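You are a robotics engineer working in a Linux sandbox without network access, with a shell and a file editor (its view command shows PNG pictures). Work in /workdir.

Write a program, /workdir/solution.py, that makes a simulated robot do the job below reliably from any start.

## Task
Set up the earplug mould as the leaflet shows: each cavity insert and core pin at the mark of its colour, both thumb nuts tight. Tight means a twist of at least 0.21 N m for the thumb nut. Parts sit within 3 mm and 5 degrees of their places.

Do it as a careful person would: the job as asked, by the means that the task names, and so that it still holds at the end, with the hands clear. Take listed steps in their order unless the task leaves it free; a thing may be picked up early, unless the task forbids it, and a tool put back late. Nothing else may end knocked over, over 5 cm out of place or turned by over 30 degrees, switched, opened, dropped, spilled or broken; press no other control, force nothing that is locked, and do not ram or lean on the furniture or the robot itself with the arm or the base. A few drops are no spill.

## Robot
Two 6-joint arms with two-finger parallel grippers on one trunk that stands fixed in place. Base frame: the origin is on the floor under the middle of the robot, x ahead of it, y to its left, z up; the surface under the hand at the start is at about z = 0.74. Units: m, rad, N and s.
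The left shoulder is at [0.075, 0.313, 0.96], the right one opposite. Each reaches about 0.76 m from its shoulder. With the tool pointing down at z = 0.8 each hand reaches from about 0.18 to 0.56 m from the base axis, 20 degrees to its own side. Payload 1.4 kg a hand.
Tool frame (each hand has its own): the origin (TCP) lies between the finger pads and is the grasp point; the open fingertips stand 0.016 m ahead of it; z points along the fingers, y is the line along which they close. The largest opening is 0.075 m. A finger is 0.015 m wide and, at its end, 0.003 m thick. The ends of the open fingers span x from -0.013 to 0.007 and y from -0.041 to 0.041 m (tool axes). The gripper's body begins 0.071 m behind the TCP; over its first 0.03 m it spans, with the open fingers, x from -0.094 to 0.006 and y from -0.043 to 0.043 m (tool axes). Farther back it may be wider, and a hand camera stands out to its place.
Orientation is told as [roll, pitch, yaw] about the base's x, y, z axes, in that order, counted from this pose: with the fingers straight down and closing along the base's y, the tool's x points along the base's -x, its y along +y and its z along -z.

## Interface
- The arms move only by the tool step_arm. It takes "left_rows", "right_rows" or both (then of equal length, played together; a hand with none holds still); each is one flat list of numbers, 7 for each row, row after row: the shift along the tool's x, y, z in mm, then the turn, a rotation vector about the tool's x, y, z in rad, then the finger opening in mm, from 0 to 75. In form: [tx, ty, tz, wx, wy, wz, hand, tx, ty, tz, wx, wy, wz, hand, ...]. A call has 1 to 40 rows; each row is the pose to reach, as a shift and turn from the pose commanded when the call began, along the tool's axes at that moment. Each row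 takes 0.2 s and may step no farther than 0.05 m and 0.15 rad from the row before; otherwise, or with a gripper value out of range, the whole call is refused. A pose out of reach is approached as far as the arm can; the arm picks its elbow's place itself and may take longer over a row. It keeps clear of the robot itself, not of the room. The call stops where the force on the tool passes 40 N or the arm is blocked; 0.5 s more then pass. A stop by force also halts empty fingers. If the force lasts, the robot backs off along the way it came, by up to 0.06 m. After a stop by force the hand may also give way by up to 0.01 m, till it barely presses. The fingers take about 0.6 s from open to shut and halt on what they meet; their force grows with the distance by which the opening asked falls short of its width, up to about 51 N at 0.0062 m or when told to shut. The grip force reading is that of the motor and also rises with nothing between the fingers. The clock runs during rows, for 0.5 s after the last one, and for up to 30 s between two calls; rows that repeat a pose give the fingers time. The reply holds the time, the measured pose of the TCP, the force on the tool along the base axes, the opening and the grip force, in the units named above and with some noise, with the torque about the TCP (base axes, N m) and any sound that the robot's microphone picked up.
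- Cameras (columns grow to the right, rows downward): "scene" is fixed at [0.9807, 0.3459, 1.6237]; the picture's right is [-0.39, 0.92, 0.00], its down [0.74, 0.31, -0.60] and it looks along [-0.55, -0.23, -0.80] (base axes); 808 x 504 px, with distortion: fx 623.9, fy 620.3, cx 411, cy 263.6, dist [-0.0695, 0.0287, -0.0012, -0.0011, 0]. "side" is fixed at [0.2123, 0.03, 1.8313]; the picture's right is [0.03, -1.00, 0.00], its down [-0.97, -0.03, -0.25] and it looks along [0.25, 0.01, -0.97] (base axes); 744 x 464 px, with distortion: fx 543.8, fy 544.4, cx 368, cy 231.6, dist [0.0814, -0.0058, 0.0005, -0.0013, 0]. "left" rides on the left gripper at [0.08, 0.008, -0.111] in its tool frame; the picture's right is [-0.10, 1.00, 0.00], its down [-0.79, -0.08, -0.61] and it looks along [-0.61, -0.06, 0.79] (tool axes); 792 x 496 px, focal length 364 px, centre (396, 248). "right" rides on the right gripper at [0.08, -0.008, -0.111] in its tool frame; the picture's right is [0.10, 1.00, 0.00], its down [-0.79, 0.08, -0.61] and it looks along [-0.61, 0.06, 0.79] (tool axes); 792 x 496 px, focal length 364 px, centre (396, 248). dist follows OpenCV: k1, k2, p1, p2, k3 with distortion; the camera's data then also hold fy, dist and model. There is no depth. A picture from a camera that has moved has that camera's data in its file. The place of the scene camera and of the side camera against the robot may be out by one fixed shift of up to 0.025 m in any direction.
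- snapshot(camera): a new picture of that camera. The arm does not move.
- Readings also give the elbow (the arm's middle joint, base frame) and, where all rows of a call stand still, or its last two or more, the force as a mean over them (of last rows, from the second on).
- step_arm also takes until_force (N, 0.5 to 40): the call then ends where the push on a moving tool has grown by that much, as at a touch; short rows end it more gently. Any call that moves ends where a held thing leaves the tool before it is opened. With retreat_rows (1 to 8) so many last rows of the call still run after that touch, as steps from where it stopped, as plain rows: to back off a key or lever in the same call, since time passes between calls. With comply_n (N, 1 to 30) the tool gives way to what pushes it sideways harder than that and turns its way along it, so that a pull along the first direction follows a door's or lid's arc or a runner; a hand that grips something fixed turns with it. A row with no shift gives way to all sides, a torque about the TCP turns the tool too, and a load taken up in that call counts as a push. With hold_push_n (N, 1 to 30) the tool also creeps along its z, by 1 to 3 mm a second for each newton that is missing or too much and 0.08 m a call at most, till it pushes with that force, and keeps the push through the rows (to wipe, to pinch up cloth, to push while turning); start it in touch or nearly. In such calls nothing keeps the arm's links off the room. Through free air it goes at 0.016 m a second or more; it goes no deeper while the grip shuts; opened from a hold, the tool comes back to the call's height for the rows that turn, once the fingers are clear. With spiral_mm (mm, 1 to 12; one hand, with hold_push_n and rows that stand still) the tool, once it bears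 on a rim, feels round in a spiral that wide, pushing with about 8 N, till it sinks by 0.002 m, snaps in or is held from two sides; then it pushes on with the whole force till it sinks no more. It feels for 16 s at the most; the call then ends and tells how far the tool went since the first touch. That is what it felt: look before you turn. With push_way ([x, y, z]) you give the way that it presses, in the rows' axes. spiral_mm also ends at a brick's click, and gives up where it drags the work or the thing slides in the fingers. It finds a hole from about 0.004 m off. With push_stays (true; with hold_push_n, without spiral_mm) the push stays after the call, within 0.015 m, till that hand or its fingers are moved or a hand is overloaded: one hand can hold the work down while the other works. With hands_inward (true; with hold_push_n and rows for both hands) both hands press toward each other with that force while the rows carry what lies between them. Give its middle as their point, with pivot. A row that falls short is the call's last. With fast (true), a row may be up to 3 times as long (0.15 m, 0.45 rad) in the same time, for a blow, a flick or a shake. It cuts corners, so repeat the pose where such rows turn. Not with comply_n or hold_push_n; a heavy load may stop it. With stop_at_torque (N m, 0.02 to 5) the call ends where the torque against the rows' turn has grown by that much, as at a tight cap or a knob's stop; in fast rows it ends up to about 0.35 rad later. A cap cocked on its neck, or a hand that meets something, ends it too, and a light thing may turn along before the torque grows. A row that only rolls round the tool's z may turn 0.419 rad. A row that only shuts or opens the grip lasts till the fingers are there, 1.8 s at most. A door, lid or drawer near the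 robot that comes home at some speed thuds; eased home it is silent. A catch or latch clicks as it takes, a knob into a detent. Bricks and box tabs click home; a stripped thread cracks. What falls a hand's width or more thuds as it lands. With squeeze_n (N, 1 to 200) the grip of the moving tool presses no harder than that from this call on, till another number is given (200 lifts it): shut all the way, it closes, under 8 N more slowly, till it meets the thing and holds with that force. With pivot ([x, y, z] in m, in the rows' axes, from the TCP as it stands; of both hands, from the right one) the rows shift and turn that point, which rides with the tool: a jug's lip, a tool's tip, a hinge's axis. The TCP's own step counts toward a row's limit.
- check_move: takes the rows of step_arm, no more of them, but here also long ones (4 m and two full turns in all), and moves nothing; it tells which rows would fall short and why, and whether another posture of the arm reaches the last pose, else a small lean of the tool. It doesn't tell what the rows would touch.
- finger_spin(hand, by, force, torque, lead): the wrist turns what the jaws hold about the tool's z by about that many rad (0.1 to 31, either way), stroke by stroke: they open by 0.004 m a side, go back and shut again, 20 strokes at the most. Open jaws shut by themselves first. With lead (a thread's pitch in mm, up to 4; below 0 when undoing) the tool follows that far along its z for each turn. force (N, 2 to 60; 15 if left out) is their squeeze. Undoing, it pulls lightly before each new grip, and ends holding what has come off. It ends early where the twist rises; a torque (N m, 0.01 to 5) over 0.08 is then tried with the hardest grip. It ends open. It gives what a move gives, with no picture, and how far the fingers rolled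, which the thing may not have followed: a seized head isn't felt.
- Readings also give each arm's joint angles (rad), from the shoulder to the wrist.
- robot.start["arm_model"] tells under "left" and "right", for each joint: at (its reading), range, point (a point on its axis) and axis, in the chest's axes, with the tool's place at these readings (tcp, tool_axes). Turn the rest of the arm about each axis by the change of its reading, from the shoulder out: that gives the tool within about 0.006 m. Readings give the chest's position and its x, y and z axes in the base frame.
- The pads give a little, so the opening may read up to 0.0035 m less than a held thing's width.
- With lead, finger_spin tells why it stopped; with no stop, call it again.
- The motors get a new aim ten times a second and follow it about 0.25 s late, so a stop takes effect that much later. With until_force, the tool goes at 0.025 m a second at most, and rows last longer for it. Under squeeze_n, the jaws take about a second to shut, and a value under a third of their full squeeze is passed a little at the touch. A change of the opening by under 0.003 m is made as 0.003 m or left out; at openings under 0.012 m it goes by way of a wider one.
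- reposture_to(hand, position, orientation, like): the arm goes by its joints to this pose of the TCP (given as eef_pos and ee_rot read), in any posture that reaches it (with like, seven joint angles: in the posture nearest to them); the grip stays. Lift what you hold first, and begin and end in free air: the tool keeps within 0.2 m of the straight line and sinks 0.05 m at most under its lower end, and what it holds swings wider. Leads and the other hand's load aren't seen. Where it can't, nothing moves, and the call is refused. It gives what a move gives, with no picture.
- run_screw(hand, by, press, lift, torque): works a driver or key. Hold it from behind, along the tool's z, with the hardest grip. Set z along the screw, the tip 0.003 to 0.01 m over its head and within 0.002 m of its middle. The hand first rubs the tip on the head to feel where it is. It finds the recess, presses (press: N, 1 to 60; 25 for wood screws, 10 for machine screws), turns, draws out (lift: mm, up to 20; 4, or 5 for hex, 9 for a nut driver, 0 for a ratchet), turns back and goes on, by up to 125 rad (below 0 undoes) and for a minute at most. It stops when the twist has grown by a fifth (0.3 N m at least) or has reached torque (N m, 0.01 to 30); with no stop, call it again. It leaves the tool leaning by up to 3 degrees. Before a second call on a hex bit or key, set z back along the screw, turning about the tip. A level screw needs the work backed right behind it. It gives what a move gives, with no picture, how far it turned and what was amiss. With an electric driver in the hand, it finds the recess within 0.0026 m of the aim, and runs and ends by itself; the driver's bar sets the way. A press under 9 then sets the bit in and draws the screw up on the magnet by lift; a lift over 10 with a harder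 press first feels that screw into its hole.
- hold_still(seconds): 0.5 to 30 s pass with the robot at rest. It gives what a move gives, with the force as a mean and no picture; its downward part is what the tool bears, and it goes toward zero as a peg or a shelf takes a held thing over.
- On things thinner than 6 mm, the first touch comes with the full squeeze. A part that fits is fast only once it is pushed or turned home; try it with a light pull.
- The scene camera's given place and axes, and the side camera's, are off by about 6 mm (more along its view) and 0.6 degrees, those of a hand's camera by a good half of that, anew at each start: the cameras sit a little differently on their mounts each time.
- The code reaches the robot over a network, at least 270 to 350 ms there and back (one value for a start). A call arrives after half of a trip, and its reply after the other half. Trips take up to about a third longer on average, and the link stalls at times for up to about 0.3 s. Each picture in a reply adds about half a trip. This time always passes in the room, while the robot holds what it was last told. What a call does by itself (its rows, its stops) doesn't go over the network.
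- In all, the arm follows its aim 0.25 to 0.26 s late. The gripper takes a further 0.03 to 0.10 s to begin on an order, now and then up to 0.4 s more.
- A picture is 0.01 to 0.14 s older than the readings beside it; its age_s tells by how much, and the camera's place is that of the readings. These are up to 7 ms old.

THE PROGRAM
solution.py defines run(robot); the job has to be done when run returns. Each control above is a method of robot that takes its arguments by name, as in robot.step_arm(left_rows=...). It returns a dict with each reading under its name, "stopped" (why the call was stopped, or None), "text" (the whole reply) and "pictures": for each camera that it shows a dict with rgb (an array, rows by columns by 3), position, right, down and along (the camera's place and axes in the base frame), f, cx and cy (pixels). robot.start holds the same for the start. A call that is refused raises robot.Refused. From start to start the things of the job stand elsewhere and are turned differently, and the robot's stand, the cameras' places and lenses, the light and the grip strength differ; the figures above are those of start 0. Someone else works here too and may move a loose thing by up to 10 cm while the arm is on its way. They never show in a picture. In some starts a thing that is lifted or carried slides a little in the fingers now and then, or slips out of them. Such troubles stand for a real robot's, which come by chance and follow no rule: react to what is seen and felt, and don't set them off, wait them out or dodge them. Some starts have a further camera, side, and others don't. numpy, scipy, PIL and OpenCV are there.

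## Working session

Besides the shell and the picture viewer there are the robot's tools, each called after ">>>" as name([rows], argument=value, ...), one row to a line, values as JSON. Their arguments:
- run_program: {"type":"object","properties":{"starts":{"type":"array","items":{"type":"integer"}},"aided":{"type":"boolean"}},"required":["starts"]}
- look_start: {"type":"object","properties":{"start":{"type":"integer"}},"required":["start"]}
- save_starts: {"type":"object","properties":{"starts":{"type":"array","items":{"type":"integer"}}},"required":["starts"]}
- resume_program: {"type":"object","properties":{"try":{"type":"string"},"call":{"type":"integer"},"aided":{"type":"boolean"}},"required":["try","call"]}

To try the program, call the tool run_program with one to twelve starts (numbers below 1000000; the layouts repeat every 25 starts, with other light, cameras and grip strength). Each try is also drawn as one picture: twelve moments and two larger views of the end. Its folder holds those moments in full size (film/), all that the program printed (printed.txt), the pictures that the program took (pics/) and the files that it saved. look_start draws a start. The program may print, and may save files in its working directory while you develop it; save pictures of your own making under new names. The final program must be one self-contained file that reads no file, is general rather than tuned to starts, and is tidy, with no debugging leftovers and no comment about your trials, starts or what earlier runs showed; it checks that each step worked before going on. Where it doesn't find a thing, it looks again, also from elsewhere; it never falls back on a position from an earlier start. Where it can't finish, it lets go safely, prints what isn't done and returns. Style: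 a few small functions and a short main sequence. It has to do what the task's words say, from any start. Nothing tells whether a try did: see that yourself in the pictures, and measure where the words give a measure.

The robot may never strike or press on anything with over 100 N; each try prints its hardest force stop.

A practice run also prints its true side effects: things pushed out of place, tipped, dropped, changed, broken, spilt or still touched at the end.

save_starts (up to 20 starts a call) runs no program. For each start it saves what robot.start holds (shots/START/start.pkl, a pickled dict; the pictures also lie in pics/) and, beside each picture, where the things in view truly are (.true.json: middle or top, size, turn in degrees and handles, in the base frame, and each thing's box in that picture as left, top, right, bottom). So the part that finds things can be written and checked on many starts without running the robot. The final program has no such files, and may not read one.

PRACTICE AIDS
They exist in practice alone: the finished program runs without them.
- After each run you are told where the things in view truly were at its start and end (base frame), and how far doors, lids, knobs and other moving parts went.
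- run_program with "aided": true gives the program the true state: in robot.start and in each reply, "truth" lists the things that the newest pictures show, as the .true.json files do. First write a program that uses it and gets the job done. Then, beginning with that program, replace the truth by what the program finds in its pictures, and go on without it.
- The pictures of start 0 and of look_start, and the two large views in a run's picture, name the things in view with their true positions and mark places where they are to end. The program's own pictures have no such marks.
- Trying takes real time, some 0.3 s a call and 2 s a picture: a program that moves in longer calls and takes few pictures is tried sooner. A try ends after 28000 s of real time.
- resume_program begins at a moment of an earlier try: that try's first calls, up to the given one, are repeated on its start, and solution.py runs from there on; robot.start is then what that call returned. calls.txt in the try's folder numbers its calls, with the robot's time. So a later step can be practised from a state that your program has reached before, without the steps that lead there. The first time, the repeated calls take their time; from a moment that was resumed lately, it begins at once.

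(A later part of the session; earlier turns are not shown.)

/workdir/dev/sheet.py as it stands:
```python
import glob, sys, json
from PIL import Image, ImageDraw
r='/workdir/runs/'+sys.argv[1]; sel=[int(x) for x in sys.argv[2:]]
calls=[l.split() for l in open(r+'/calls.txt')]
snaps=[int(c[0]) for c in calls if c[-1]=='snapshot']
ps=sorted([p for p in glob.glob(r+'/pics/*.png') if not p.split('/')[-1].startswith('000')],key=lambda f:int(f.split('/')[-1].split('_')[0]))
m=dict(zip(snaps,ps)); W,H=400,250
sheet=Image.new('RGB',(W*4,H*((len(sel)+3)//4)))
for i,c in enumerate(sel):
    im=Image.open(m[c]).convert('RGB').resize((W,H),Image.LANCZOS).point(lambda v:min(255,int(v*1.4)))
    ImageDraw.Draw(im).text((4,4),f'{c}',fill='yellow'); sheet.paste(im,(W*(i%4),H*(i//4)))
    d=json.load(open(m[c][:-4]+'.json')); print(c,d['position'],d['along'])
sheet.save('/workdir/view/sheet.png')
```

>>> run_program(starts=[1100,1101,1102,1103,1104,1105,1106,1107,1108,1109,1110,1111])

```text
start 1100: the program ran to its end; ended at 2182 s after 1035 calls; force stops 0; side effects: none; picture: runs/083_start1100/film.png
truly, at the start (base frame, m): mould bolster middle [0.492, 0.081, 0.773], turned -145.0 degrees; cavity insert middle [0.457, 0.294, 0.758], turned -96.0 degrees; core pin middle [0.575, 0.266, 0.764], turned -96.0 degrees; cavity insert middle [0.467, 0.389, 0.758], turned -96.0 degrees; core pin middle [0.53, 0.271, 0.764], turned -96.0 degrees; cavity insert middle [0.452, 0.246, 0.758], turned -96.0 degrees; core pin middle [0.583, 0.346, 0.764], turned -96.0 degrees; cavity insert middle [0.462, 0.342, 0.758], turned -96.0 degrees; core pin middle [0.538, 0.35, 0.764], turned -96.0 degrees; mould lid plate middle [0.566, -0.146, 0.761], turned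 -92.0 degrees; filling nozzle middle [0.466, -0.143, 0.76], turned -92.0 degrees; thumb nut middle [0.468, -0.083, 0.752], turned -92.0 degrees; thumb nut middle [0.463, -0.23, 0.752], turned -58.0 degrees; insert tray middle [0.514, 0.312, 0.754], turned -96.0 degrees; plate tray middle [0.516, -0.144, 0.748], turned -92.0 degrees
truly, at the end (base frame, m): mould bolster middle [0.273, -0.052, 0.773], turned -87.0 degrees; cavity insert middle [0.268, -0.005, 0.768], turned -148.0 degrees; core pin middle [0.268, -0.005, 0.788], turned 144.0 degrees; cavity insert middle [0.27, -0.037, 0.768], turned 132.0 degrees; core pin middle [0.27, -0.037, 0.788], turned 179.0 degrees; cavity insert middle [0.272, -0.068, 0.768], turned -149.0 degrees; core pin middle [0.272, -0.069, 0.788], turned 169.0 degrees; cavity insert middle [0.274, -0.101, 0.768], turned -175.0 degrees; core pin middle [0.273, -0.101, 0.788], turned 127.0 degrees; mould lid plate middle [0.277, -0.052, 0.787], turned -87.0 degrees; filling nozzle middle [0.294, -0.052, 0.798], turned -54.0 degrees; thumb nut middle [0.273, 0.036, 0.8], turned -107.0 degrees; thumb nut middle [0.281, -0.14, 0.8], turned -61.0 degrees; insert tray middle [0.514, 0.313, 0.754], turned -96.0 degrees; plate tray middle [0.516, -0.144, 0.748], turned -92.0 degrees
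trouble: the fingers missed the lid
trouble: the fingers missed the lid
trouble: the fingers missed the lid
trouble: the fingers missed the lid
thumb nut tight: the wrist reads 0.48 N m
thumb nut tight: the wrist reads 0.48 N m
the mould is set up

start 1101: the program ran to its end; ended at 2003 s after 990 calls; force stops 0; side effects: none; picture: runs/083_start1101/film.png
truly, at the start (base frame, m): mould bolster middle [0.47, -0.013, 0.773], turned 40.0 degrees; cavity insert middle [0.459, 0.213, 0.758], turned -86.0 degrees; core pin middle [0.58, 0.205, 0.764], turned -86.0 degrees; cavity insert middle [0.453, 0.308, 0.758], turned -86.0 degrees; core pin middle [0.535, 0.202, 0.764], turned -86.0 degrees; cavity insert middle [0.462, 0.165, 0.758], turned -86.0 degrees; core pin middle [0.575, 0.284, 0.764], turned -86.0 degrees; cavity insert middle [0.456, 0.261, 0.758], turned -86.0 degrees; core pin middle [0.53, 0.281, 0.764], turned -86.0 degrees; mould lid plate middle [0.569, -0.243, 0.761], turned -91.0 degrees; filling nozzle middle [0.469, -0.242, 0.76], turned -91.0 degrees; thumb nut middle [0.47, -0.182, 0.752], turned -91.0 degrees; thumb nut middle [0.443, -0.333, 0.752], turned 15.0 degrees; plate tray middle [0.519, -0.243, 0.748], turned -91.0 degrees; insert tray middle [0.513, 0.24, 0.754], turned -86.0 degrees
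truly, at the end (base frame, m): mould bolster middle [0.3, 0.012, 0.773], turned 95.0 degrees; cavity insert middle [0.306, -0.036, 0.768], turned -49.0 degrees; core pin middle [0.307, -0.036, 0.788], turned 130.0 degrees; cavity insert middle [0.304, -0.004, 0.768], turned 172.0 degrees; core pin middle [0.304, -0.005, 0.788], turned -157.0 degrees; cavity insert middle [0.301, 0.028, 0.768], turned -127.0 degrees; core pin middle [0.301, 0.027, 0.788], turned -153.0 degrees; cavity insert middle [0.298, 0.06, 0.768], turned -166.0 degrees; core pin middle [0.298, 0.06, 0.788], turned 132.0 degrees; mould lid plate middle [0.296, 0.011, 0.787], turned 95.0 degrees; filling nozzle middle [0.279, 0.009, 0.798], turned 76.0 degrees; thumb nut middle [0.304, -0.076, 0.8], turned -99.0 degrees; thumb nut middle [0.289, 0.099, 0.8], turned 32.0 degrees; insert tray middle [0.513, 0.24, 0.754], turned -86.0 degrees; plate tray middle [0.525, -0.244, 0.748], turned -94.0 degrees
trouble: the right arm stopped in row 2 (right hand): the arm was blocked; the commanded pose is now the measured one
trouble: the right arm stopped in row 2 (right hand): the arm was blocked; the commanded pose is now the measured one
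thumb nut tight: the wrist reads 0.56 N m
thumb nut tight: the wrist reads 0.49 N m
the mould is set up

start 1102: the program ran to its end; ended at 1992 s after 968 calls; force stops 0; side effects: none; picture: runs/083_start1102/film.png
truly, at the start (base frame, m): mould bolster middle [0.542, -0.019, 0.773], turned -12.0 degrees; cavity insert middle [0.448, 0.207, 0.758], turned -92.0 degrees; core pin middle [0.568, 0.186, 0.764], turned -92.0 degrees; cavity insert middle [0.452, 0.303, 0.758], turned -92.0 degrees; core pin middle [0.523, 0.188, 0.764], turned -92.0 degrees; cavity insert middle [0.446, 0.159, 0.758], turned -92.0 degrees; core pin middle [0.571, 0.266, 0.764], turned -92.0 degrees; cavity insert middle [0.45, 0.255, 0.758], turned -92.0 degrees; core pin middle [0.526, 0.268, 0.764], turned -92.0 degrees; mould lid plate middle [0.568, -0.242, 0.761], turned -91.0 degrees; filling nozzle middle [0.468, -0.24, 0.76], turned -91.0 degrees; thumb nut middle [0.47, -0.179, 0.752], turned -91.0 degrees; thumb nut middle [0.479, -0.36, 0.75], turned -159.0 degrees; plate tray middle [0.518, -0.24, 0.748], turned -91.0 degrees; insert tray middle [0.504, 0.229, 0.754], turned -92.0 degrees
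truly, at the end (base frame, m): mould bolster middle [0.294, -0.051, 0.773], turned 98.0 degrees; cavity insert middle [0.302, -0.099, 0.768], turned -46.0 degrees; core pin middle [0.303, -0.099, 0.788], turned 173.0 degrees; cavity insert middle [0.298, -0.067, 0.768], turned 172.0 degrees; core pin middle [0.298, -0.068, 0.788], turned 176.0 degrees; cavity insert middle [0.294, -0.035, 0.768], turned -127.0 degrees; core pin middle [0.294, -0.035, 0.788], turned -172.0 degrees; cavity insert middle [0.29, -0.004, 0.768], turned -177.0 degrees; core pin middle [0.29, -0.004, 0.788], turned -140.0 degrees; mould lid plate middle [0.29, -0.052, 0.787], turned 98.0 degrees; filling nozzle middle [0.274, -0.054, 0.798], turned 10.0 degrees; thumb nut middle [0.302, -0.139, 0.8], turned -98.0 degrees; thumb nut middle [0.278, 0.035, 0.8], turned -129.0 degrees; insert tray middle [0.504, 0.229, 0.754], turned -92.0 degrees; plate tray middle [0.518, -0.24, 0.748], turned -91.0 degrees
thumb nut tight: the wrist reads 0.50 N m
thumb nut tight: the wrist reads 0.53 N m
the mould is set up

start 1103: the program ran to its end; ended at 1867 s after 944 calls; force stops 0; side effects: none; picture: runs/083_start1103/film.png
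truly, at the start (base frame, m): mould bolster middle [0.462, -0.029, 0.773], turned -126.0 degrees; cavity insert middle [0.46, 0.216, 0.758], turned -95.0 degrees; core pin middle [0.578, 0.19, 0.764], turned -95.0 degrees; cavity insert middle [0.467, 0.312, 0.758], turned -95.0 degrees; core pin middle [0.533, 0.194, 0.764], turned -95.0 degrees; cavity insert middle [0.456, 0.168, 0.758], turned -95.0 degrees; core pin middle [0.584, 0.27, 0.764], turned -95.0 degrees; cavity insert middle [0.464, 0.264, 0.758], turned -95.0 degrees; core pin middle [0.54, 0.274, 0.764], turned -95.0 degrees; mould lid plate middle [0.57, -0.265, 0.761], turned -90.0 degrees; filling nozzle middle [0.47, -0.265, 0.76], turned -90.0 degrees; thumb nut middle [0.47, -0.205, 0.752], turned -90.0 degrees; thumb nut middle [0.317, -0.31, 0.748], turned -39.0 degrees; plate tray middle [0.52, -0.265, 0.748], turned -90.0 degrees; insert tray middle [0.516, 0.235, 0.754], turned -95.0 degrees
truly, at the end (base frame, m): mould bolster middle [0.29, -0.017, 0.773], turned -92.0 degrees; cavity insert middle [0.29, 0.031, 0.768], turned -122.0 degrees; core pin middle [0.289, 0.031, 0.788], turned 139.0 degrees; cavity insert middle [0.288, -0.001, 0.768], turned 178.0 degrees; core pin middle [0.288, -0.002, 0.788], turned 154.0 degrees; cavity insert middle [0.288, -0.033, 0.768], turned -134.0 degrees; core pin middle [0.288, -0.034, 0.788], turned 111.0 degrees; cavity insert middle [0.286, -0.065, 0.768], turned -150.0 degrees; core pin middle [0.286, -0.066, 0.788], turned 108.0 degrees; mould lid plate middle [0.294, -0.018, 0.787], turned -92.0 degrees; filling nozzle middle [0.311, -0.018, 0.798], turned 55.0 degrees; thumb nut middle [0.297, 0.071, 0.8], turned -100.0 degrees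; thumb nut middle [0.291, -0.105, 0.8], turned -24.0 degrees; insert tray middle [0.517, 0.236, 0.754], turned -94.0 degrees; plate tray middle [0.52, -0.265, 0.748], turned -90.0 degrees
trouble: the right arm stopped in row 3 (right hand): the arm was blocked; the commanded pose is now the measured one
thumb nut tight: the wrist reads 0.51 N m
thumb nut tight: the wrist reads 0.56 N m
the mould is set up

start 1104: the program ran to its end; ended at 1951 s after 967 calls; force stops 0; side effects: none; picture: runs/083_start1104/film.png
truly, at the start (base frame, m): mould bolster middle [0.548, 0.047, 0.773], turned -97.0 degrees; cavity insert middle [0.465, 0.261, 0.758], turned -90.0 degrees; core pin middle [0.585, 0.245, 0.764], turned -90.0 degrees; cavity insert middle [0.465, 0.357, 0.758], turned -90.0 degrees; core pin middle [0.54, 0.245, 0.764], turned -90.0 degrees; cavity insert middle [0.465, 0.213, 0.758], turned -90.0 degrees; core pin middle [0.585, 0.325, 0.764], turned -90.0 degrees; cavity insert middle [0.465, 0.309, 0.758], turned -90.0 degrees; core pin middle [0.54, 0.325, 0.764], turned -90.0 degrees; mould lid plate middle [0.57, -0.215, 0.761], turned -90.0 degrees; filling nozzle middle [0.47, -0.215, 0.76], turned -90.0 degrees; thumb nut middle [0.47, -0.155, 0.752], turned -90.0 degrees; thumb nut middle [0.489, -0.336, 0.75], turned -119.0 degrees; plate tray middle [0.52, -0.215, 0.748], turned -90.0 degrees; insert tray middle [0.52, 0.285, 0.754], turned -90.0 degrees
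truly, at the end (base frame, m): mould bolster middle [0.299, -0.054, 0.773], turned -83.0 degrees; cavity insert middle [0.292, -0.007, 0.768], turned -158.0 degrees; core pin middle [0.292, -0.007, 0.788], turned -166.0 degrees; cavity insert middle [0.296, -0.039, 0.768], turned 146.0 degrees; core pin middle [0.296, -0.039, 0.788], turned -157.0 degrees; cavity insert middle [0.3, -0.071, 0.768], turned -136.0 degrees; core pin middle [0.3, -0.07, 0.788], turned 110.0 degrees; cavity insert middle [0.303, -0.103, 0.768], turned -149.0 degrees; core pin middle [0.305, -0.102, 0.788], turned -163.0 degrees; mould lid plate middle [0.304, -0.054, 0.787], turned -83.0 degrees; filling nozzle middle [0.321, -0.052, 0.798], turned -70.0 degrees; thumb nut middle [0.292, 0.033, 0.8], turned -112.0 degrees; thumb nut middle [0.315, -0.141, 0.8], turned -116.0 degrees; insert tray middle [0.52, 0.285, 0.754], turned -90.0 degrees; plate tray middle [0.52, -0.215, 0.748], turned -90.0 degrees
thumb nut tight: the wrist reads 0.51 N m
thumb nut tight: the wrist reads 0.47 N m
the mould is set up

start 1105: the program ran to its end; ended at 1856 s after 951 calls; force stops 0; side effects: none; picture: runs/083_start1105/film.png
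truly, at the start (base frame, m): mould bolster middle [0.499, -0.023, 0.773], turned 4.0 degrees; cavity insert middle [0.464, 0.183, 0.758], turned -89.0 degrees; core pin middle [0.584, 0.17, 0.764], turned -89.0 degrees; cavity insert middle [0.461, 0.278, 0.758], turned -89.0 degrees; core pin middle [0.539, 0.168, 0.764], turned -89.0 degrees; cavity insert middle [0.465, 0.135, 0.758], turned -89.0 degrees; core pin middle [0.582, 0.249, 0.764], turned -89.0 degrees; cavity insert middle [0.462, 0.231, 0.758], turned -89.0 degrees; core pin middle [0.537, 0.248, 0.764], turned -89.0 degrees; mould lid plate middle [0.556, -0.252, 0.761], turned -80.0 degrees; filling nozzle middle [0.457, -0.269, 0.76], turned -80.0 degrees; thumb nut middle [0.447, -0.21, 0.752], turned -80.0 degrees; thumb nut middle [0.468, -0.328, 0.752], turned -80.0 degrees; plate tray middle [0.507, -0.26, 0.748], turned -80.0 degrees; insert tray middle [0.518, 0.208, 0.754], turned -89.0 degrees
truly, at the end (base frame, m): mould bolster middle [0.289, -0.031, 0.773], turned 88.0 degrees; cavity insert middle [0.289, -0.079, 0.768], turned -160.0 degrees; core pin middle [0.289, -0.079, 0.788], turned 156.0 degrees; cavity insert middle [0.291, -0.047, 0.768], turned 169.0 degrees; core pin middle [0.29, -0.046, 0.788], turned 151.0 degrees; cavity insert middle [0.292, -0.015, 0.768], turned -140.0 degrees; core pin middle [0.292, -0.015, 0.788], turned -145.0 degrees; cavity insert middle [0.294, 0.017, 0.768], turned -138.0 degrees; core pin middle [0.293, 0.018, 0.788], turned 149.0 degrees; mould lid plate middle [0.285, -0.03, 0.787], turned 88.0 degrees; filling nozzle middle [0.269, -0.029, 0.798], turned -32.0 degrees; thumb nut middle [0.289, 0.057, 0.8], turned -94.0 degrees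; thumb nut middle [0.282, -0.119, 0.8], turned -71.0 degrees; plate tray middle [0.507, -0.26, 0.748], turned -80.0 degrees; insert tray middle [0.518, 0.208, 0.754], turned -89.0 degrees
thumb nut tight: the wrist reads 0.53 N m
thumb nut tight: the wrist reads 0.51 N m
the mould is set up

start 1106: the program ran to its end; ended at 1778 s after 914 calls; force stops 0; side effects: none; picture: runs/083_start1106/film.png
truly, at the start (base frame, m): mould bolster middle [0.49, -0.007, 0.773], turned 172.0 degrees; cavity insert middle [0.454, 0.19, 0.758], turned -79.0 degrees; core pin middle [0.575, 0.198, 0.764], turned -79.0 degrees; cavity insert middle [0.435, 0.284, 0.758], turned -79.0 degrees; core pin middle [0.53, 0.189, 0.764], turned -79.0 degrees; cavity insert middle [0.463, 0.143, 0.758], turned -79.0 degrees; core pin middle [0.559, 0.276, 0.764], turned -79.0 degrees; cavity insert middle [0.444, 0.237, 0.758], turned -79.0 degrees; core pin middle [0.515, 0.268, 0.764], turned -79.0 degrees; mould lid plate middle [0.561, -0.252, 0.761], turned -85.0 degrees; filling nozzle middle [0.461, -0.26, 0.76], turned -85.0 degrees; thumb nut middle [0.456, -0.2, 0.752], turned -85.0 degrees; thumb nut middle [0.466, -0.32, 0.752], turned -85.0 degrees; plate tray middle [0.511, -0.256, 0.748], turned -85.0 degrees; insert tray middle [0.503, 0.224, 0.754], turned -79.0 degrees
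truly, at the end (base frame, m): mould bolster middle [0.299, -0.015, 0.773], turned -88.0 degrees; cavity insert middle [0.296, 0.033, 0.768], turned -153.0 degrees; core pin middle [0.296, 0.033, 0.788], turned -17.0 degrees; cavity insert middle [0.297, 0.001, 0.768], turned 153.0 degrees; core pin middle [0.297, 0.001, 0.788], turned -17.0 degrees; cavity insert middle [0.298, -0.031, 0.768], turned -113.0 degrees; core pin middle [0.299, -0.031, 0.788], turned 178.0 degrees; cavity insert middle [0.3, -0.063, 0.768], turned -140.0 degrees; core pin middle [0.3, -0.063, 0.788], turned -133.0 degrees; mould lid plate middle [0.304, -0.015, 0.787], turned -88.0 degrees; filling nozzle middle [0.321, -0.014, 0.798], turned -32.0 degrees; thumb nut middle [0.307, -0.103, 0.8], turned -86.0 degrees; thumb nut middle [0.3, 0.073, 0.8], turned -80.0 degrees; insert tray middle [0.503, 0.224, 0.754], turned -79.0 degrees; plate tray middle [0.511, -0.256, 0.748], turned -85.0 degrees
thumb nut tight: the wrist reads 0.46 N m
thumb nut tight: the wrist reads 0.52 N m
the mould is set up

start 1107: the program ran to its end; ended at 1866 s after 913 calls; force stops 0; side effects: none; picture: runs/083_start1107/film.png
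truly, at the start (base frame, m): mould bolster middle [0.462, -0.018, 0.773], turned -76.0 degrees; cavity insert middle [0.467, 0.197, 0.758], turned -88.0 degrees; core pin middle [0.587, 0.186, 0.764], turned -88.0 degrees; cavity insert middle [0.463, 0.293, 0.758], turned -88.0 degrees; core pin middle [0.542, 0.184, 0.764], turned -88.0 degrees; cavity insert middle [0.469, 0.149, 0.758], turned -88.0 degrees; core pin middle [0.584, 0.266, 0.764], turned -88.0 degrees; cavity insert middle [0.465, 0.245, 0.758], turned -88.0 degrees; core pin middle [0.539, 0.264, 0.764], turned -88.0 degrees; mould lid plate middle [0.554, -0.256, 0.761], turned -90.0 degrees; filling nozzle middle [0.454, -0.255, 0.76], turned -90.0 degrees; thumb nut middle [0.454, -0.195, 0.752], turned -90.0 degrees; thumb nut middle [0.456, -0.415, 0.748], turned -38.0 degrees; plate tray middle [0.504, -0.255, 0.748], turned -90.0 degrees; insert tray middle [0.521, 0.223, 0.754], turned -88.0 degrees
truly, at the end (base frame, m): mould bolster middle [0.359, -0.018, 0.773], turned -32.0 degrees; cavity insert middle [0.317, 0.006, 0.768], turned -23.0 degrees; core pin middle [0.318, 0.007, 0.788], turned 155.0 degrees; cavity insert middle [0.345, -0.011, 0.768], turned -104.0 degrees; core pin middle [0.345, -0.011, 0.788], turned -122.0 degrees; cavity insert middle [0.372, -0.028, 0.768], turned -65.0 degrees; core pin middle [0.372, -0.028, 0.788], turned 150.0 degrees; cavity insert middle [0.399, -0.045, 0.768], turned -86.0 degrees; core pin middle [0.399, -0.045, 0.788], turned -97.0 degrees; mould lid plate middle [0.362, -0.014, 0.787], turned -32.0 degrees; filling nozzle middle [0.371, 0.001, 0.798], turned -44.0 degrees; thumb nut middle [0.436, -0.061, 0.8], turned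 -100.0 degrees; thumb nut middle [0.287, 0.032, 0.8], turned 12.0 degrees; plate tray middle [0.504, -0.255, 0.748], turned -90.0 degrees; insert tray middle [0.521, 0.223, 0.754], turned -88.0 degrees
thumb nut tight: the wrist reads 0.49 N m
thumb nut tight: the wrist reads 0.48 N m
the mould is set up

start 1108: the program ran to its end; ended at 1783 s after 932 calls; force stops 0; side effects: none; picture: runs/083_start1108/film.png
truly, at the start (base frame, m): mould bolster middle [0.505, -0.093, 0.773], turned -16.0 degrees; cavity insert middle [0.457, 0.09, 0.758], turned -83.0 degrees; core pin middle [0.578, 0.088, 0.764], turned -83.0 degrees; cavity insert middle [0.446, 0.186, 0.758], turned -83.0 degrees; core pin middle [0.533, 0.083, 0.764], turned -83.0 degrees; cavity insert middle [0.463, 0.042, 0.758], turned -83.0 degrees; core pin middle [0.569, 0.167, 0.764], turned -83.0 degrees; cavity insert middle [0.452, 0.138, 0.758], turned -83.0 degrees; core pin middle [0.524, 0.162, 0.764], turned -83.0 degrees; mould lid plate middle [0.533, -0.355, 0.761], turned -91.0 degrees; filling nozzle middle [0.433, -0.354, 0.76], turned -91.0 degrees; thumb nut middle [0.433, -0.294, 0.752], turned -91.0 degrees; thumb nut middle [0.482, -0.516, 0.748], turned -114.0 degrees; plate tray middle [0.483, -0.354, 0.748], turned -91.0 degrees; insert tray middle [0.509, 0.12, 0.754], turned -83.0 degrees
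truly, at the end (base frame, m): mould bolster middle [0.307, -0.111, 0.773], turned 88.0 degrees; cavity insert middle [0.308, -0.16, 0.768], turned -127.0 degrees; core pin middle [0.309, -0.16, 0.788], turned -103.0 degrees; cavity insert middle [0.309, -0.128, 0.768], turned -149.0 degrees; core pin middle [0.309, -0.128, 0.788], turned -129.0 degrees; cavity insert middle [0.31, -0.096, 0.768], turned -120.0 degrees; core pin middle [0.31, -0.096, 0.788], turned -149.0 degrees; cavity insert middle [0.311, -0.063, 0.768], turned -138.0 degrees; core pin middle [0.311, -0.064, 0.788], turned -165.0 degrees; mould lid plate middle [0.303, -0.111, 0.787], turned 88.0 degrees; filling nozzle middle [0.286, -0.111, 0.798], turned 40.0 degrees; thumb nut middle [0.301, -0.199, 0.8], turned -94.0 degrees; thumb nut middle [0.306, -0.023, 0.8], turned -71.0 degrees; plate tray middle [0.483, -0.354, 0.748], turned -91.0 degrees; insert tray middle [0.509, 0.12, 0.754], turned -83.0 degrees
thumb nut tight: the wrist reads 0.53 N m
thumb nut tight: the wrist reads 0.50 N m
the mould is set up

start 1109: the program ran to its end; ended at 1896 s after 955 calls; force stops 0; side effects: none; picture: runs/083_start1109/film.png
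truly, at the start (base frame, m): mould bolster middle [0.488, 0.033, 0.773], turned 48.0 degrees; cavity insert middle [0.449, 0.243, 0.758], turned -92.0 degrees; core pin middle [0.569, 0.223, 0.764], turned -92.0 degrees; cavity insert middle [0.453, 0.339, 0.758], turned -92.0 degrees; core pin middle [0.524, 0.225, 0.764], turned -92.0 degrees; cavity insert middle [0.448, 0.195, 0.758], turned -92.0 degrees; core pin middle [0.571, 0.303, 0.764], turned -92.0 degrees; cavity insert middle [0.451, 0.291, 0.758], turned -92.0 degrees; core pin middle [0.526, 0.305, 0.764], turned -92.0 degrees; mould lid plate middle [0.558, -0.229, 0.761], turned -98.0 degrees; filling nozzle middle [0.459, -0.214, 0.76], turned -99.0 degrees; thumb nut middle [0.468, -0.155, 0.752], turned -99.0 degrees; thumb nut middle [0.439, -0.332, 0.75], turned 150.0 degrees; plate tray middle [0.509, -0.221, 0.748], turned -99.0 degrees; insert tray middle [0.505, 0.265, 0.754], turned -92.0 degrees
truly, at the end (base frame, m): mould bolster middle [0.296, -0.054, 0.773], turned 97.0 degrees; cavity insert middle [0.304, -0.102, 0.768], turned -123.0 degrees; core pin middle [0.304, -0.102, 0.788], turned -121.0 degrees; cavity insert middle [0.3, -0.07, 0.768], turned -155.0 degrees; core pin middle [0.3, -0.071, 0.788], turned 132.0 degrees; cavity insert middle [0.296, -0.039, 0.768], turned -141.0 degrees; core pin middle [0.296, -0.039, 0.788], turned -167.0 degrees; cavity insert middle [0.292, -0.007, 0.768], turned -174.0 degrees; core pin middle [0.292, -0.007, 0.788], turned -175.0 degrees; mould lid plate middle [0.292, -0.055, 0.787], turned 97.0 degrees; filling nozzle middle [0.275, -0.057, 0.798], turned 27.0 degrees; thumb nut middle [0.303, -0.142, 0.8], turned -108.0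 degrees; thumb nut middle [0.281, 0.033, 0.8], turned 178.0 degrees; insert tray middle [0.505, 0.266, 0.754], turned -92.0 degrees; plate tray middle [0.509, -0.221, 0.748], turned -99.0 degrees
thumb nut tight: the wrist reads 0.47 N m
thumb nut tight: the wrist reads 0.48 N m
the mould is set up

start 1110: the program ran to its end; ended at 1861 s after 940 calls; force stops 0; side effects: none; picture: runs/083_start1110/film.png
truly, at the start (base frame, m): mould bolster middle [0.504, 0.021, 0.773], turned 151.0 degrees; cavity insert middle [0.46, 0.234, 0.758], turned -93.0 degrees; core pin middle [0.579, 0.211, 0.764], turned -93.0 degrees; cavity insert middle [0.466, 0.33, 0.758], turned -93.0 degrees; core pin middle [0.534, 0.214, 0.764], turned -93.0 degrees; cavity insert middle [0.457, 0.186, 0.758], turned -93.0 degrees; core pin middle [0.583, 0.291, 0.764], turned -93.0 degrees; cavity insert middle [0.463, 0.282, 0.758], turned -93.0 degrees; core pin middle [0.539, 0.294, 0.764], turned -93.0 degrees; mould lid plate middle [0.564, -0.215, 0.761], turned -95.0 degrees; filling nozzle middle [0.464, -0.207, 0.76], turned -95.0 degrees; thumb nut middle [0.469, -0.147, 0.752], turned -95.0 degrees; thumb nut middle [0.459, -0.266, 0.752], turned -95.0 degrees; plate tray middle [0.514, -0.211, 0.748], turned -95.0 degrees; insert tray middle [0.516, 0.255, 0.754], turned -93.0 degrees
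truly, at the end (base frame, m): mould bolster middle [0.306, -0.051, 0.773], turned 103.0 degrees; cavity insert middle [0.319, -0.097, 0.768], turned -42.0 degrees; core pin middle [0.318, -0.098, 0.788], turned 180.0 degrees; cavity insert middle [0.312, -0.067, 0.768], turned 177.0 degrees; core pin middle [0.312, -0.067, 0.788], turned -158.0 degrees; cavity insert middle [0.305, -0.035, 0.768], turned -132.0 degrees; core pin middle [0.305, -0.035, 0.788], turned 113.0 degrees; cavity insert middle [0.298, -0.004, 0.768], turned 167.0 degrees; core pin middle [0.298, -0.005, 0.788], turned -164.0 degrees; mould lid plate middle [0.303, -0.052, 0.787], turned 103.0 degrees; filling nozzle middle [0.286, -0.056, 0.798], turned 28.0 degrees; thumb nut middle [0.321, -0.138, 0.8], turned -105.0 degrees; thumb nut middle [0.283, 0.034, 0.8], turned -76.0 degrees; insert tray middle [0.516, 0.255, 0.754], turned -93.0 degrees; plate tray middle [0.514, -0.211, 0.748], turned -95.0 degrees
thumb nut tight: the wrist reads 0.46 N m
thumb nut tight: the wrist reads 0.49 N m
the mould is set up

start 1111: the program ran to its end; ended at 1904 s after 972 calls; force stops 0; side effects: none; picture: runs/083_start1111/film.png
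truly, at the start (base frame, m): mould bolster middle [0.56, 0.091, 0.773], turned -174.0 degrees; cavity insert middle [0.453, 0.269, 0.758], turned -91.0 degrees; core pin middle [0.572, 0.25, 0.764], turned -91.0 degrees; cavity insert middle [0.455, 0.365, 0.758], turned -91.0 degrees; core pin middle [0.527, 0.251, 0.764], turned -91.0 degrees; cavity insert middle [0.451, 0.221, 0.758], turned -91.0 degrees; core pin middle [0.574, 0.33, 0.764], turned -91.0 degrees; cavity insert middle [0.454, 0.317, 0.758], turned -91.0 degrees; core pin middle [0.529, 0.331, 0.764], turned -91.0 degrees; mould lid plate middle [0.55, -0.216, 0.761], turned -94.0 degrees; filling nozzle middle [0.45, -0.21, 0.76], turned -94.0 degrees; thumb nut middle [0.454, -0.15, 0.752], turned -94.0 degrees; thumb nut middle [0.421, -0.255, 0.752], turned -155.0 degrees; plate tray middle [0.5, -0.213, 0.748], turned -94.0 degrees; insert tray middle [0.508, 0.291, 0.754], turned -91.0 degrees
truly, at the end (base frame, m): mould bolster middle [0.302, -0.046, 0.773], turned -82.0 degrees; cavity insert middle [0.293, 0.002, 0.768], turned -171.0 degrees; core pin middle [0.294, 0.001, 0.788], turned 150.0 degrees; cavity insert middle [0.298, -0.03, 0.768], turned -145.0 degrees; core pin middle [0.299, -0.03, 0.788], turned -169.0 degrees; cavity insert middle [0.303, -0.062, 0.768], turned -125.0 degrees; core pin middle [0.303, -0.062, 0.788], turned 169.0 degrees; cavity insert middle [0.308, -0.094, 0.768], turned -152.0 degrees; core pin middle [0.308, -0.094, 0.788], turned -144.0 degrees; mould lid plate middle [0.307, -0.045, 0.787], turned -82.0 degrees; filling nozzle middle [0.324, -0.042, 0.798], turned -91.0 degrees; thumb nut middle [0.294, 0.042, 0.8], turned -103.0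 degrees; thumb nut middle [0.319, -0.132, 0.8], turned -153.0 degrees; insert tray middle [0.508, 0.291, 0.754], turned -91.0 degrees; plate tray middle [0.5, -0.213, 0.748], turned -94.0 degrees
thumb nut tight: the wrist reads 0.50 N m
thumb nut tight: the wrist reads 0.53 N m
the mould is set up
```

```bash
cd /workdir; r=runs/083_start1100; grep -n reposture $r/calls.txt | awk '{print $1}' | tr '\n' ' '; echo; c=$(grep reposture $r/calls.txt | head -1 | awk '{print $1}'); awk -v c=$c '$1>c-18 && $1<c+125{printf "%s:%s ", $1,substr($4,1,2)}' $r/calls.txt
```

```text
251:251 255:255 278:278 282:282 302:302 306:306 326:326 330:330 
234:sn 235:st 236:st 237:sn 238:st 239:sn 240:st 241:sn 242:st 243:sn 244:st 245:st 246:st 247:st 248:st 249:st 250:st 251:re 252:st 253:st 254:st 255:re 256:st 257:sn 258:st 259:sn 260:sn 261:st 262:sn 263:st 264:sn 265:st 266:sn 267:st 268:sn 269:st 270:st 271:st 272:st 273:st 274:st 275:st 276:st 277:st 278:re 279:st 280:st 281:st 282:re 283:st 284:sn 285:st 286:sn 287:sn 288:st 289:sn 290:st 291:sn 292:st 293:sn 294:st 295:sn 296:st 297:st 298:st 299:st 300:st 301:st 302:re 303:st 304:st 305:st 306:re 307:st 308:sn 309:st 310:sn 311:sn 312:st 313:sn 314:st 315:sn 316:st 317:sn 318:st 319:sn 320:st 321:st 322:st 323:st 324:st 325:st 326:re 327:st 328:st 329:st 330:re 331:st 332:sn 333:st 334:sn 335:sn 336:st 337:sn 338:st 339:sn 340:st 341:sn 342:st 343:sn 344:st 345:st 346:st 347:st 348:st 349:sn 350:st 351:sn 352:st 353:sn 354:st 355:sn 356:st 357:st 358:st 359:st 360:st 361:st 362:st 363:st 364:sn 365:st 366:sn 367:st 368:sn 369:st 370:sn 371:st 372:sn 373:st 374:sn 375:st 
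```

```bash
cd /workdir; python3 dev/sheet.py 083_start1100 241 243 266 268 293 295 317 319 341 343 349 351
```

```text
241 [0.5572, -0.2658, 0.8801] [0.0437, 0.845, -0.5329]
243 [0.5546, -0.2651, 0.8576] [0.0602, 0.8373, -0.5433]
266 [0.5564, -0.2627, 0.8775] [0.0356, 0.8474, -0.5298]
268 [0.5562, -0.2704, 0.8539] [0.0681, 0.8387, -0.5403]
293 [0.5529, -0.2637, 0.8768] [0.0378, 0.8429, -0.5368]
295 [0.5556, -0.2706, 0.8574] [0.0698, 0.8409, -0.5366]
317 [0.5537, -0.2625, 0.8772] [0.0381, 0.8442, -0.5347]
319 [0.5551, -0.2714, 0.8601] [0.0803, 0.8384, -0.5391]
341 [0.5526, -0.2618, 0.87] [-0.0064, 0.8408, -0.5413]
343 [0.5606, -0.2685, 0.86] [0.0389, 0.8426, -0.5372]
349 [0.5588, -0.2659, 0.8387] [0.0306, 0.8425, -0.5378]
351 [0.5565, -0.267, 0.8661] [0.0212, 0.8399, -0.5422]
```

View /workdir/view/sheet.png

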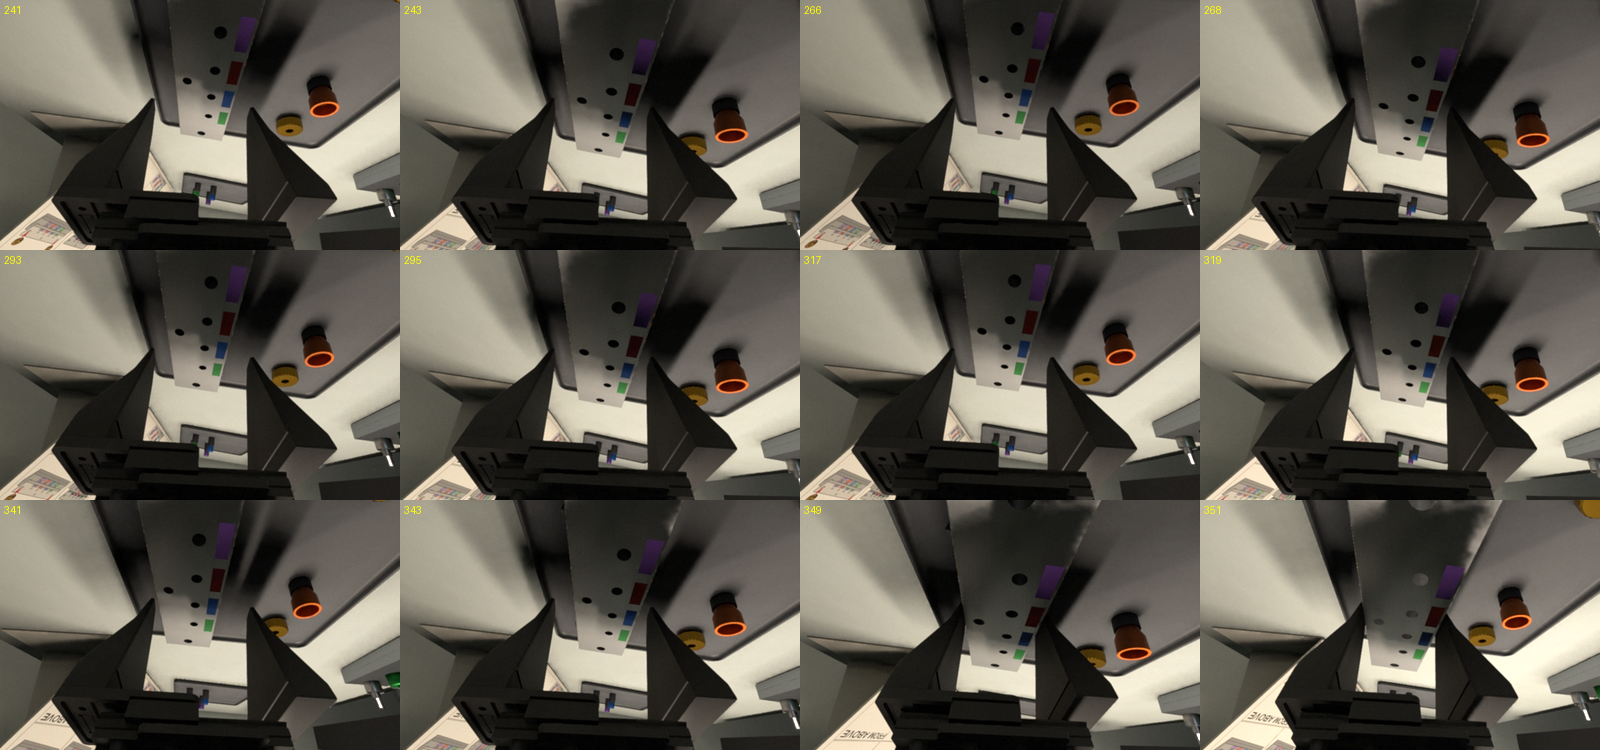

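```bash
cd /workdir && cat src/h_lid.py && grep -n "def pinch" -A45 src/d_arm.py
```

```text
# ---------------------------------------------------------------- the lid

# The reach to spare and the hand's roll in degrees, best first: a straight arm is unsteady, a rolled grip shallow.
LID_REACHES = [(0.016, roll) for roll in (0, 3, 6, 9, 12)] + [(0.008, roll) for roll in (9, 12, 15, 18)]


def find_lid(arm):
    """The pose of the lid, on the rails of its tray or lower down."""
    for picture in views(arm):
        fit = find_plate(picture, LID, TABLE + 0.024)
        if fit and on_bench(fit.T[:3, 3]):
            return fit.T
    raise Mishap("the lid is not to be seen")


def lid_hold(arm, mould, lid):
    """The tool's pose against the lid, across its middle, with which the arm can take it and lay it on the mould."""
    outward = arm.bearing(lid[:3, 3])
    for (spare, roll), lean, turn in itertools.product(LID_REACHES, (0, 10, -10, 20), (0, np.pi)):
        R = facing(turn, lean * DEG, np.sign(np.sin(outward - heading(lid[:3, 0]) - turn)) * roll * DEG)
        hold = pose(R, -Z * min(0.015 - 0.00015 * roll, max(lid[2, 3] - TABLE - 0.004, 0.007)) - R[:, 2] * TIP)
        if (arm.reaches(shifted(lid @ hold, spare * level(outward)), 0.04) and arm.reaches(lid @ hold)
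                and arm.reaches(mould.T @ pose(p=LID_SEAT) @ hold, 0.06)):
            return hold
    raise Mishap("the lid is out of reach")


def free_lid(arms, mould):
    """The pose of the loose lid; if it has fallen too near the bolster for a finger, the bolster is drawn aside."""
    arm = arms[0]
    for _ in range(3):
        make_way(arms, arm)
        mould.visit(arm, 0.11)
        lid = find_lid(arm)
        at = apply(inv(mould.T), lid[:3, 3])
        if abs(at[1]) < 0.04 or clearance(lid @ lid_hold(arm, mould, lid), OPEN, mould.posts()) > 2 * MM:
            break
        stud = STUDS[int(at[0] > 0)]
        tow(arms[::-1], mould, stud, apply(mould.T, stud - Y * np.copysign(0.045, at[1]))[:2])
    return lid


def take_lid(arm, mould, lid):
    hold, arm.gap = lid_hold(arm, mould, lid), OPEN
    log("lid", lid[:3, 3] * 1000, heading(lid[:3, 0]) / DEG, lid[:3, 2], rotvec(hold[:3, :3] @ DOWN) / DEG)
    arm.travel(shifted(lid @ hold, Z * 0.04))
    fit = find_plate(arm.look(), LID, lid[2, 3], lid)
    if fit is None or norm(offset(fit.T, lid)[:3]) > 0.02:
        raise Mishap("the lid is no longer where it was")
    log("  near lid", fit.T[:3, 3] * 1000, fit.T[:3, 2], round(fit.share(), 2), 'elbow', arm.q[2])
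    arm.move(shifted(fit.T @ hold, Z * 0.017), 0.005)
    lid = fit_edges(arm.look(), LID, fit.T, fit.trust).T
    log("  near lid", lid[:3, 3] * 1000, lid[:3, 2], 'elbow', arm.q[2])
    tool = lid @ hold
    arm.settle(tool, 1.5 * MM)
    log("  over", offset(arm.T, tool) * U6)
    if arm.T[2, 3] > tool[2, 3] + 2 * MM:
        arm.dip(arm.T[2, 3] - tool[2, 3] + MM)
    log("  dipped", offset(arm.T, tool) * U6)
    if arm.T[2, 3] > tool[2, 3] + 4.5 * MM:
        raise Mishap("the fingers do not get round the lid")
    arm.pinch(LID)
    arm.held, arm.grasp, arm.load = LID, inv(arm.T) @ lid, 2.9
    arm.grasp[1, 3] = arm.grasp[1, 2] * 0.005  # the fingers have centred it
    look_holding(arm)
    arm.move(shifted(arm.T, Z * 0.035), 0.004)
    look_holding(arm)


def lay_lid(arm, mould, seat):
    arm.travel(over_seat(arm, mould, seat.place + [0, 0.07, 0.06]))
    if not mould.see(arm, look_holding(arm)):
        mould.overview(arm)
    mouth = seat.place + Z * seat.entry
    for _ in range(4):
        arm.move(over_seat(arm, mould, mouth + [0, 0.045, 0.012]), 0.005)
        watch(arm, mould, seat.place)
        arm.move(over_seat(arm, mould, mouth + Z * 0.005), 0.003)
        arm.trim(over_seat(arm, mould, mouth), arm.grasp[:3, 3], 0.088)
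        arm.dip(max(standing(arm, mould, mouth)[2], 0) + 8 * MM)
        if seek(arm, mould, mouth) and work_down(arm, mould, seat.place, sway=8, push=4):
            arm.let_go(OPEN, 0.05)
            return check_seated(arm, mould, seat, 0)
        arm.move(shifted(arm.T, Z * (0.012 - standing(arm, mould, mouth)[2])), 0.003)
    raise Mishap("the lid does not go down over the studs")


def fit_lid(arms, mould, seat):
    height, arm = left_in(arms, mould, seat), arms[0]
    if arm.held and seat.tries % 2:
        put_down(arm, mould)
    if height is None and not arm.held:
        take_lid(arm, mould, free_lid(arms, mould))
    elif height is not None and height > SLACK:
        take_lid(arm, mould, mould.T @ pose(p=seat.place + Z * height))
    if arm.held:
        lay_lid(arm, mould, seat)
    mould.cover()
250:    def pinch(self, part, squeeze=200):
251-        """Shut the fingers on a part, and make sure by their opening that they have it."""
252-        gap = self.gap
253-        self.grip(0, squeeze)
254-        log("  gripped", self.opening)
255-        if not -4 * MM < self.opening - part.width < (MM if part is LID else 0.5 * MM):
256-            self.grip(max(gap, min(part.width + 0.01, OPEN)))
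257-            raise Mishap(f"the fingers missed the {part.name}")
258-
259-    def let_go(self, gap, rise):
260-        self.relax()
261-        self.grip(gap)
262-        self.held, self.load = None, 0.0
263-        self.move(shifted(self.T, Z * rise), 0.005)
264-
265-    def look(self):
266-        picture = Picture(self.robot.snapshot(camera=self.side)["pictures"][self.side], self.T @ self.mount)
267-        picture.hidden = picture.covered([apply(self.T, solid) for solid in finger_solids(self.opening)])
268-        return picture
269-
270-    def find_fingers(self):
271-        """Correct the camera's place on the hand by the fingers in its picture."""
272-        fit = fit_fingers(self.look(), self.T, self.opening)
273-        if fit.share() > 0.8:
274-            self.mount = inv(fit.T) @ self.T @ self.mount
275-        return fit.share() > 0.8
276-
277-    def resting(self):
278-        return self.aims([self.q])[0][0]
279-
280-    def relax(self):
281-        """Stop pressing on whatever the tool touches."""
282-        self.send([self.resting()] * 3)
283-
284-    def park(self):
285-        self.travel(pose(facing(0), (0.27, 0.4 * self.sign, 0.95)))
286-
287-    def learn(self, fit, plate, z):
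288-        """Correct the kinematics by all sights so far of plates that lie level and still; gives the plate's pose."""
289-        seen = inv(self.T) @ fit.T
290-        blur = max(1, (norm(seen[:3, 3] - self.mount[:3, 3]) / 0.22) ** 2) * (0.85 / fit.share()) ** 2
291-        self.sights.append((self.q, seen, z, blur, self.watched is plate))
292-        self.watched = plate
293-
294-        def misfit(change):
295-            self.errors = ERRORS + change * DOUBT
```

```bash
cd /workdir && ls runs | tail -30 && cat runs/083_start1100/printed.txt 2>/dev/null | head -30; cat exp/uptolid.py; cat dev/build.sh
```

```text
081_start825
081_start830
081_start836
081_start841
081_start848
081_start873
082_start1023
082_start748
082_start814
082_start816
082_start823
082_start824
082_start873
082_start898
082_start923
082_start948
082_start973
082_start998
083_start1100
083_start1101
083_start1102
083_start1103
083_start1104
083_start1105
083_start1106
083_start1107
083_start1108
083_start1109
083_start1110
083_start1111
trouble: the fingers missed the lid
trouble: the fingers missed the lid
trouble: the fingers missed the lid
trouble: the fingers missed the lid
thumb nut tight: the wrist reads 0.48 N m
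thumb nut tight: the wrist reads 0.48 N m
the mould is set up
_steps = steps
def steps(arms, mould):
    w = list(_steps(arms, mould))
    return w[:3] + w[7:8]
#!/bin/bash
# build.sh [experiment.py]
cd /workdir
cat src/*.py > solution.py
if [ -n "$1" ]; then cat dev/devtools.py "$1" >> solution.py; fi
python3 -c "import ast;ast.parse(open('/workdir/solution.py').read())"
```

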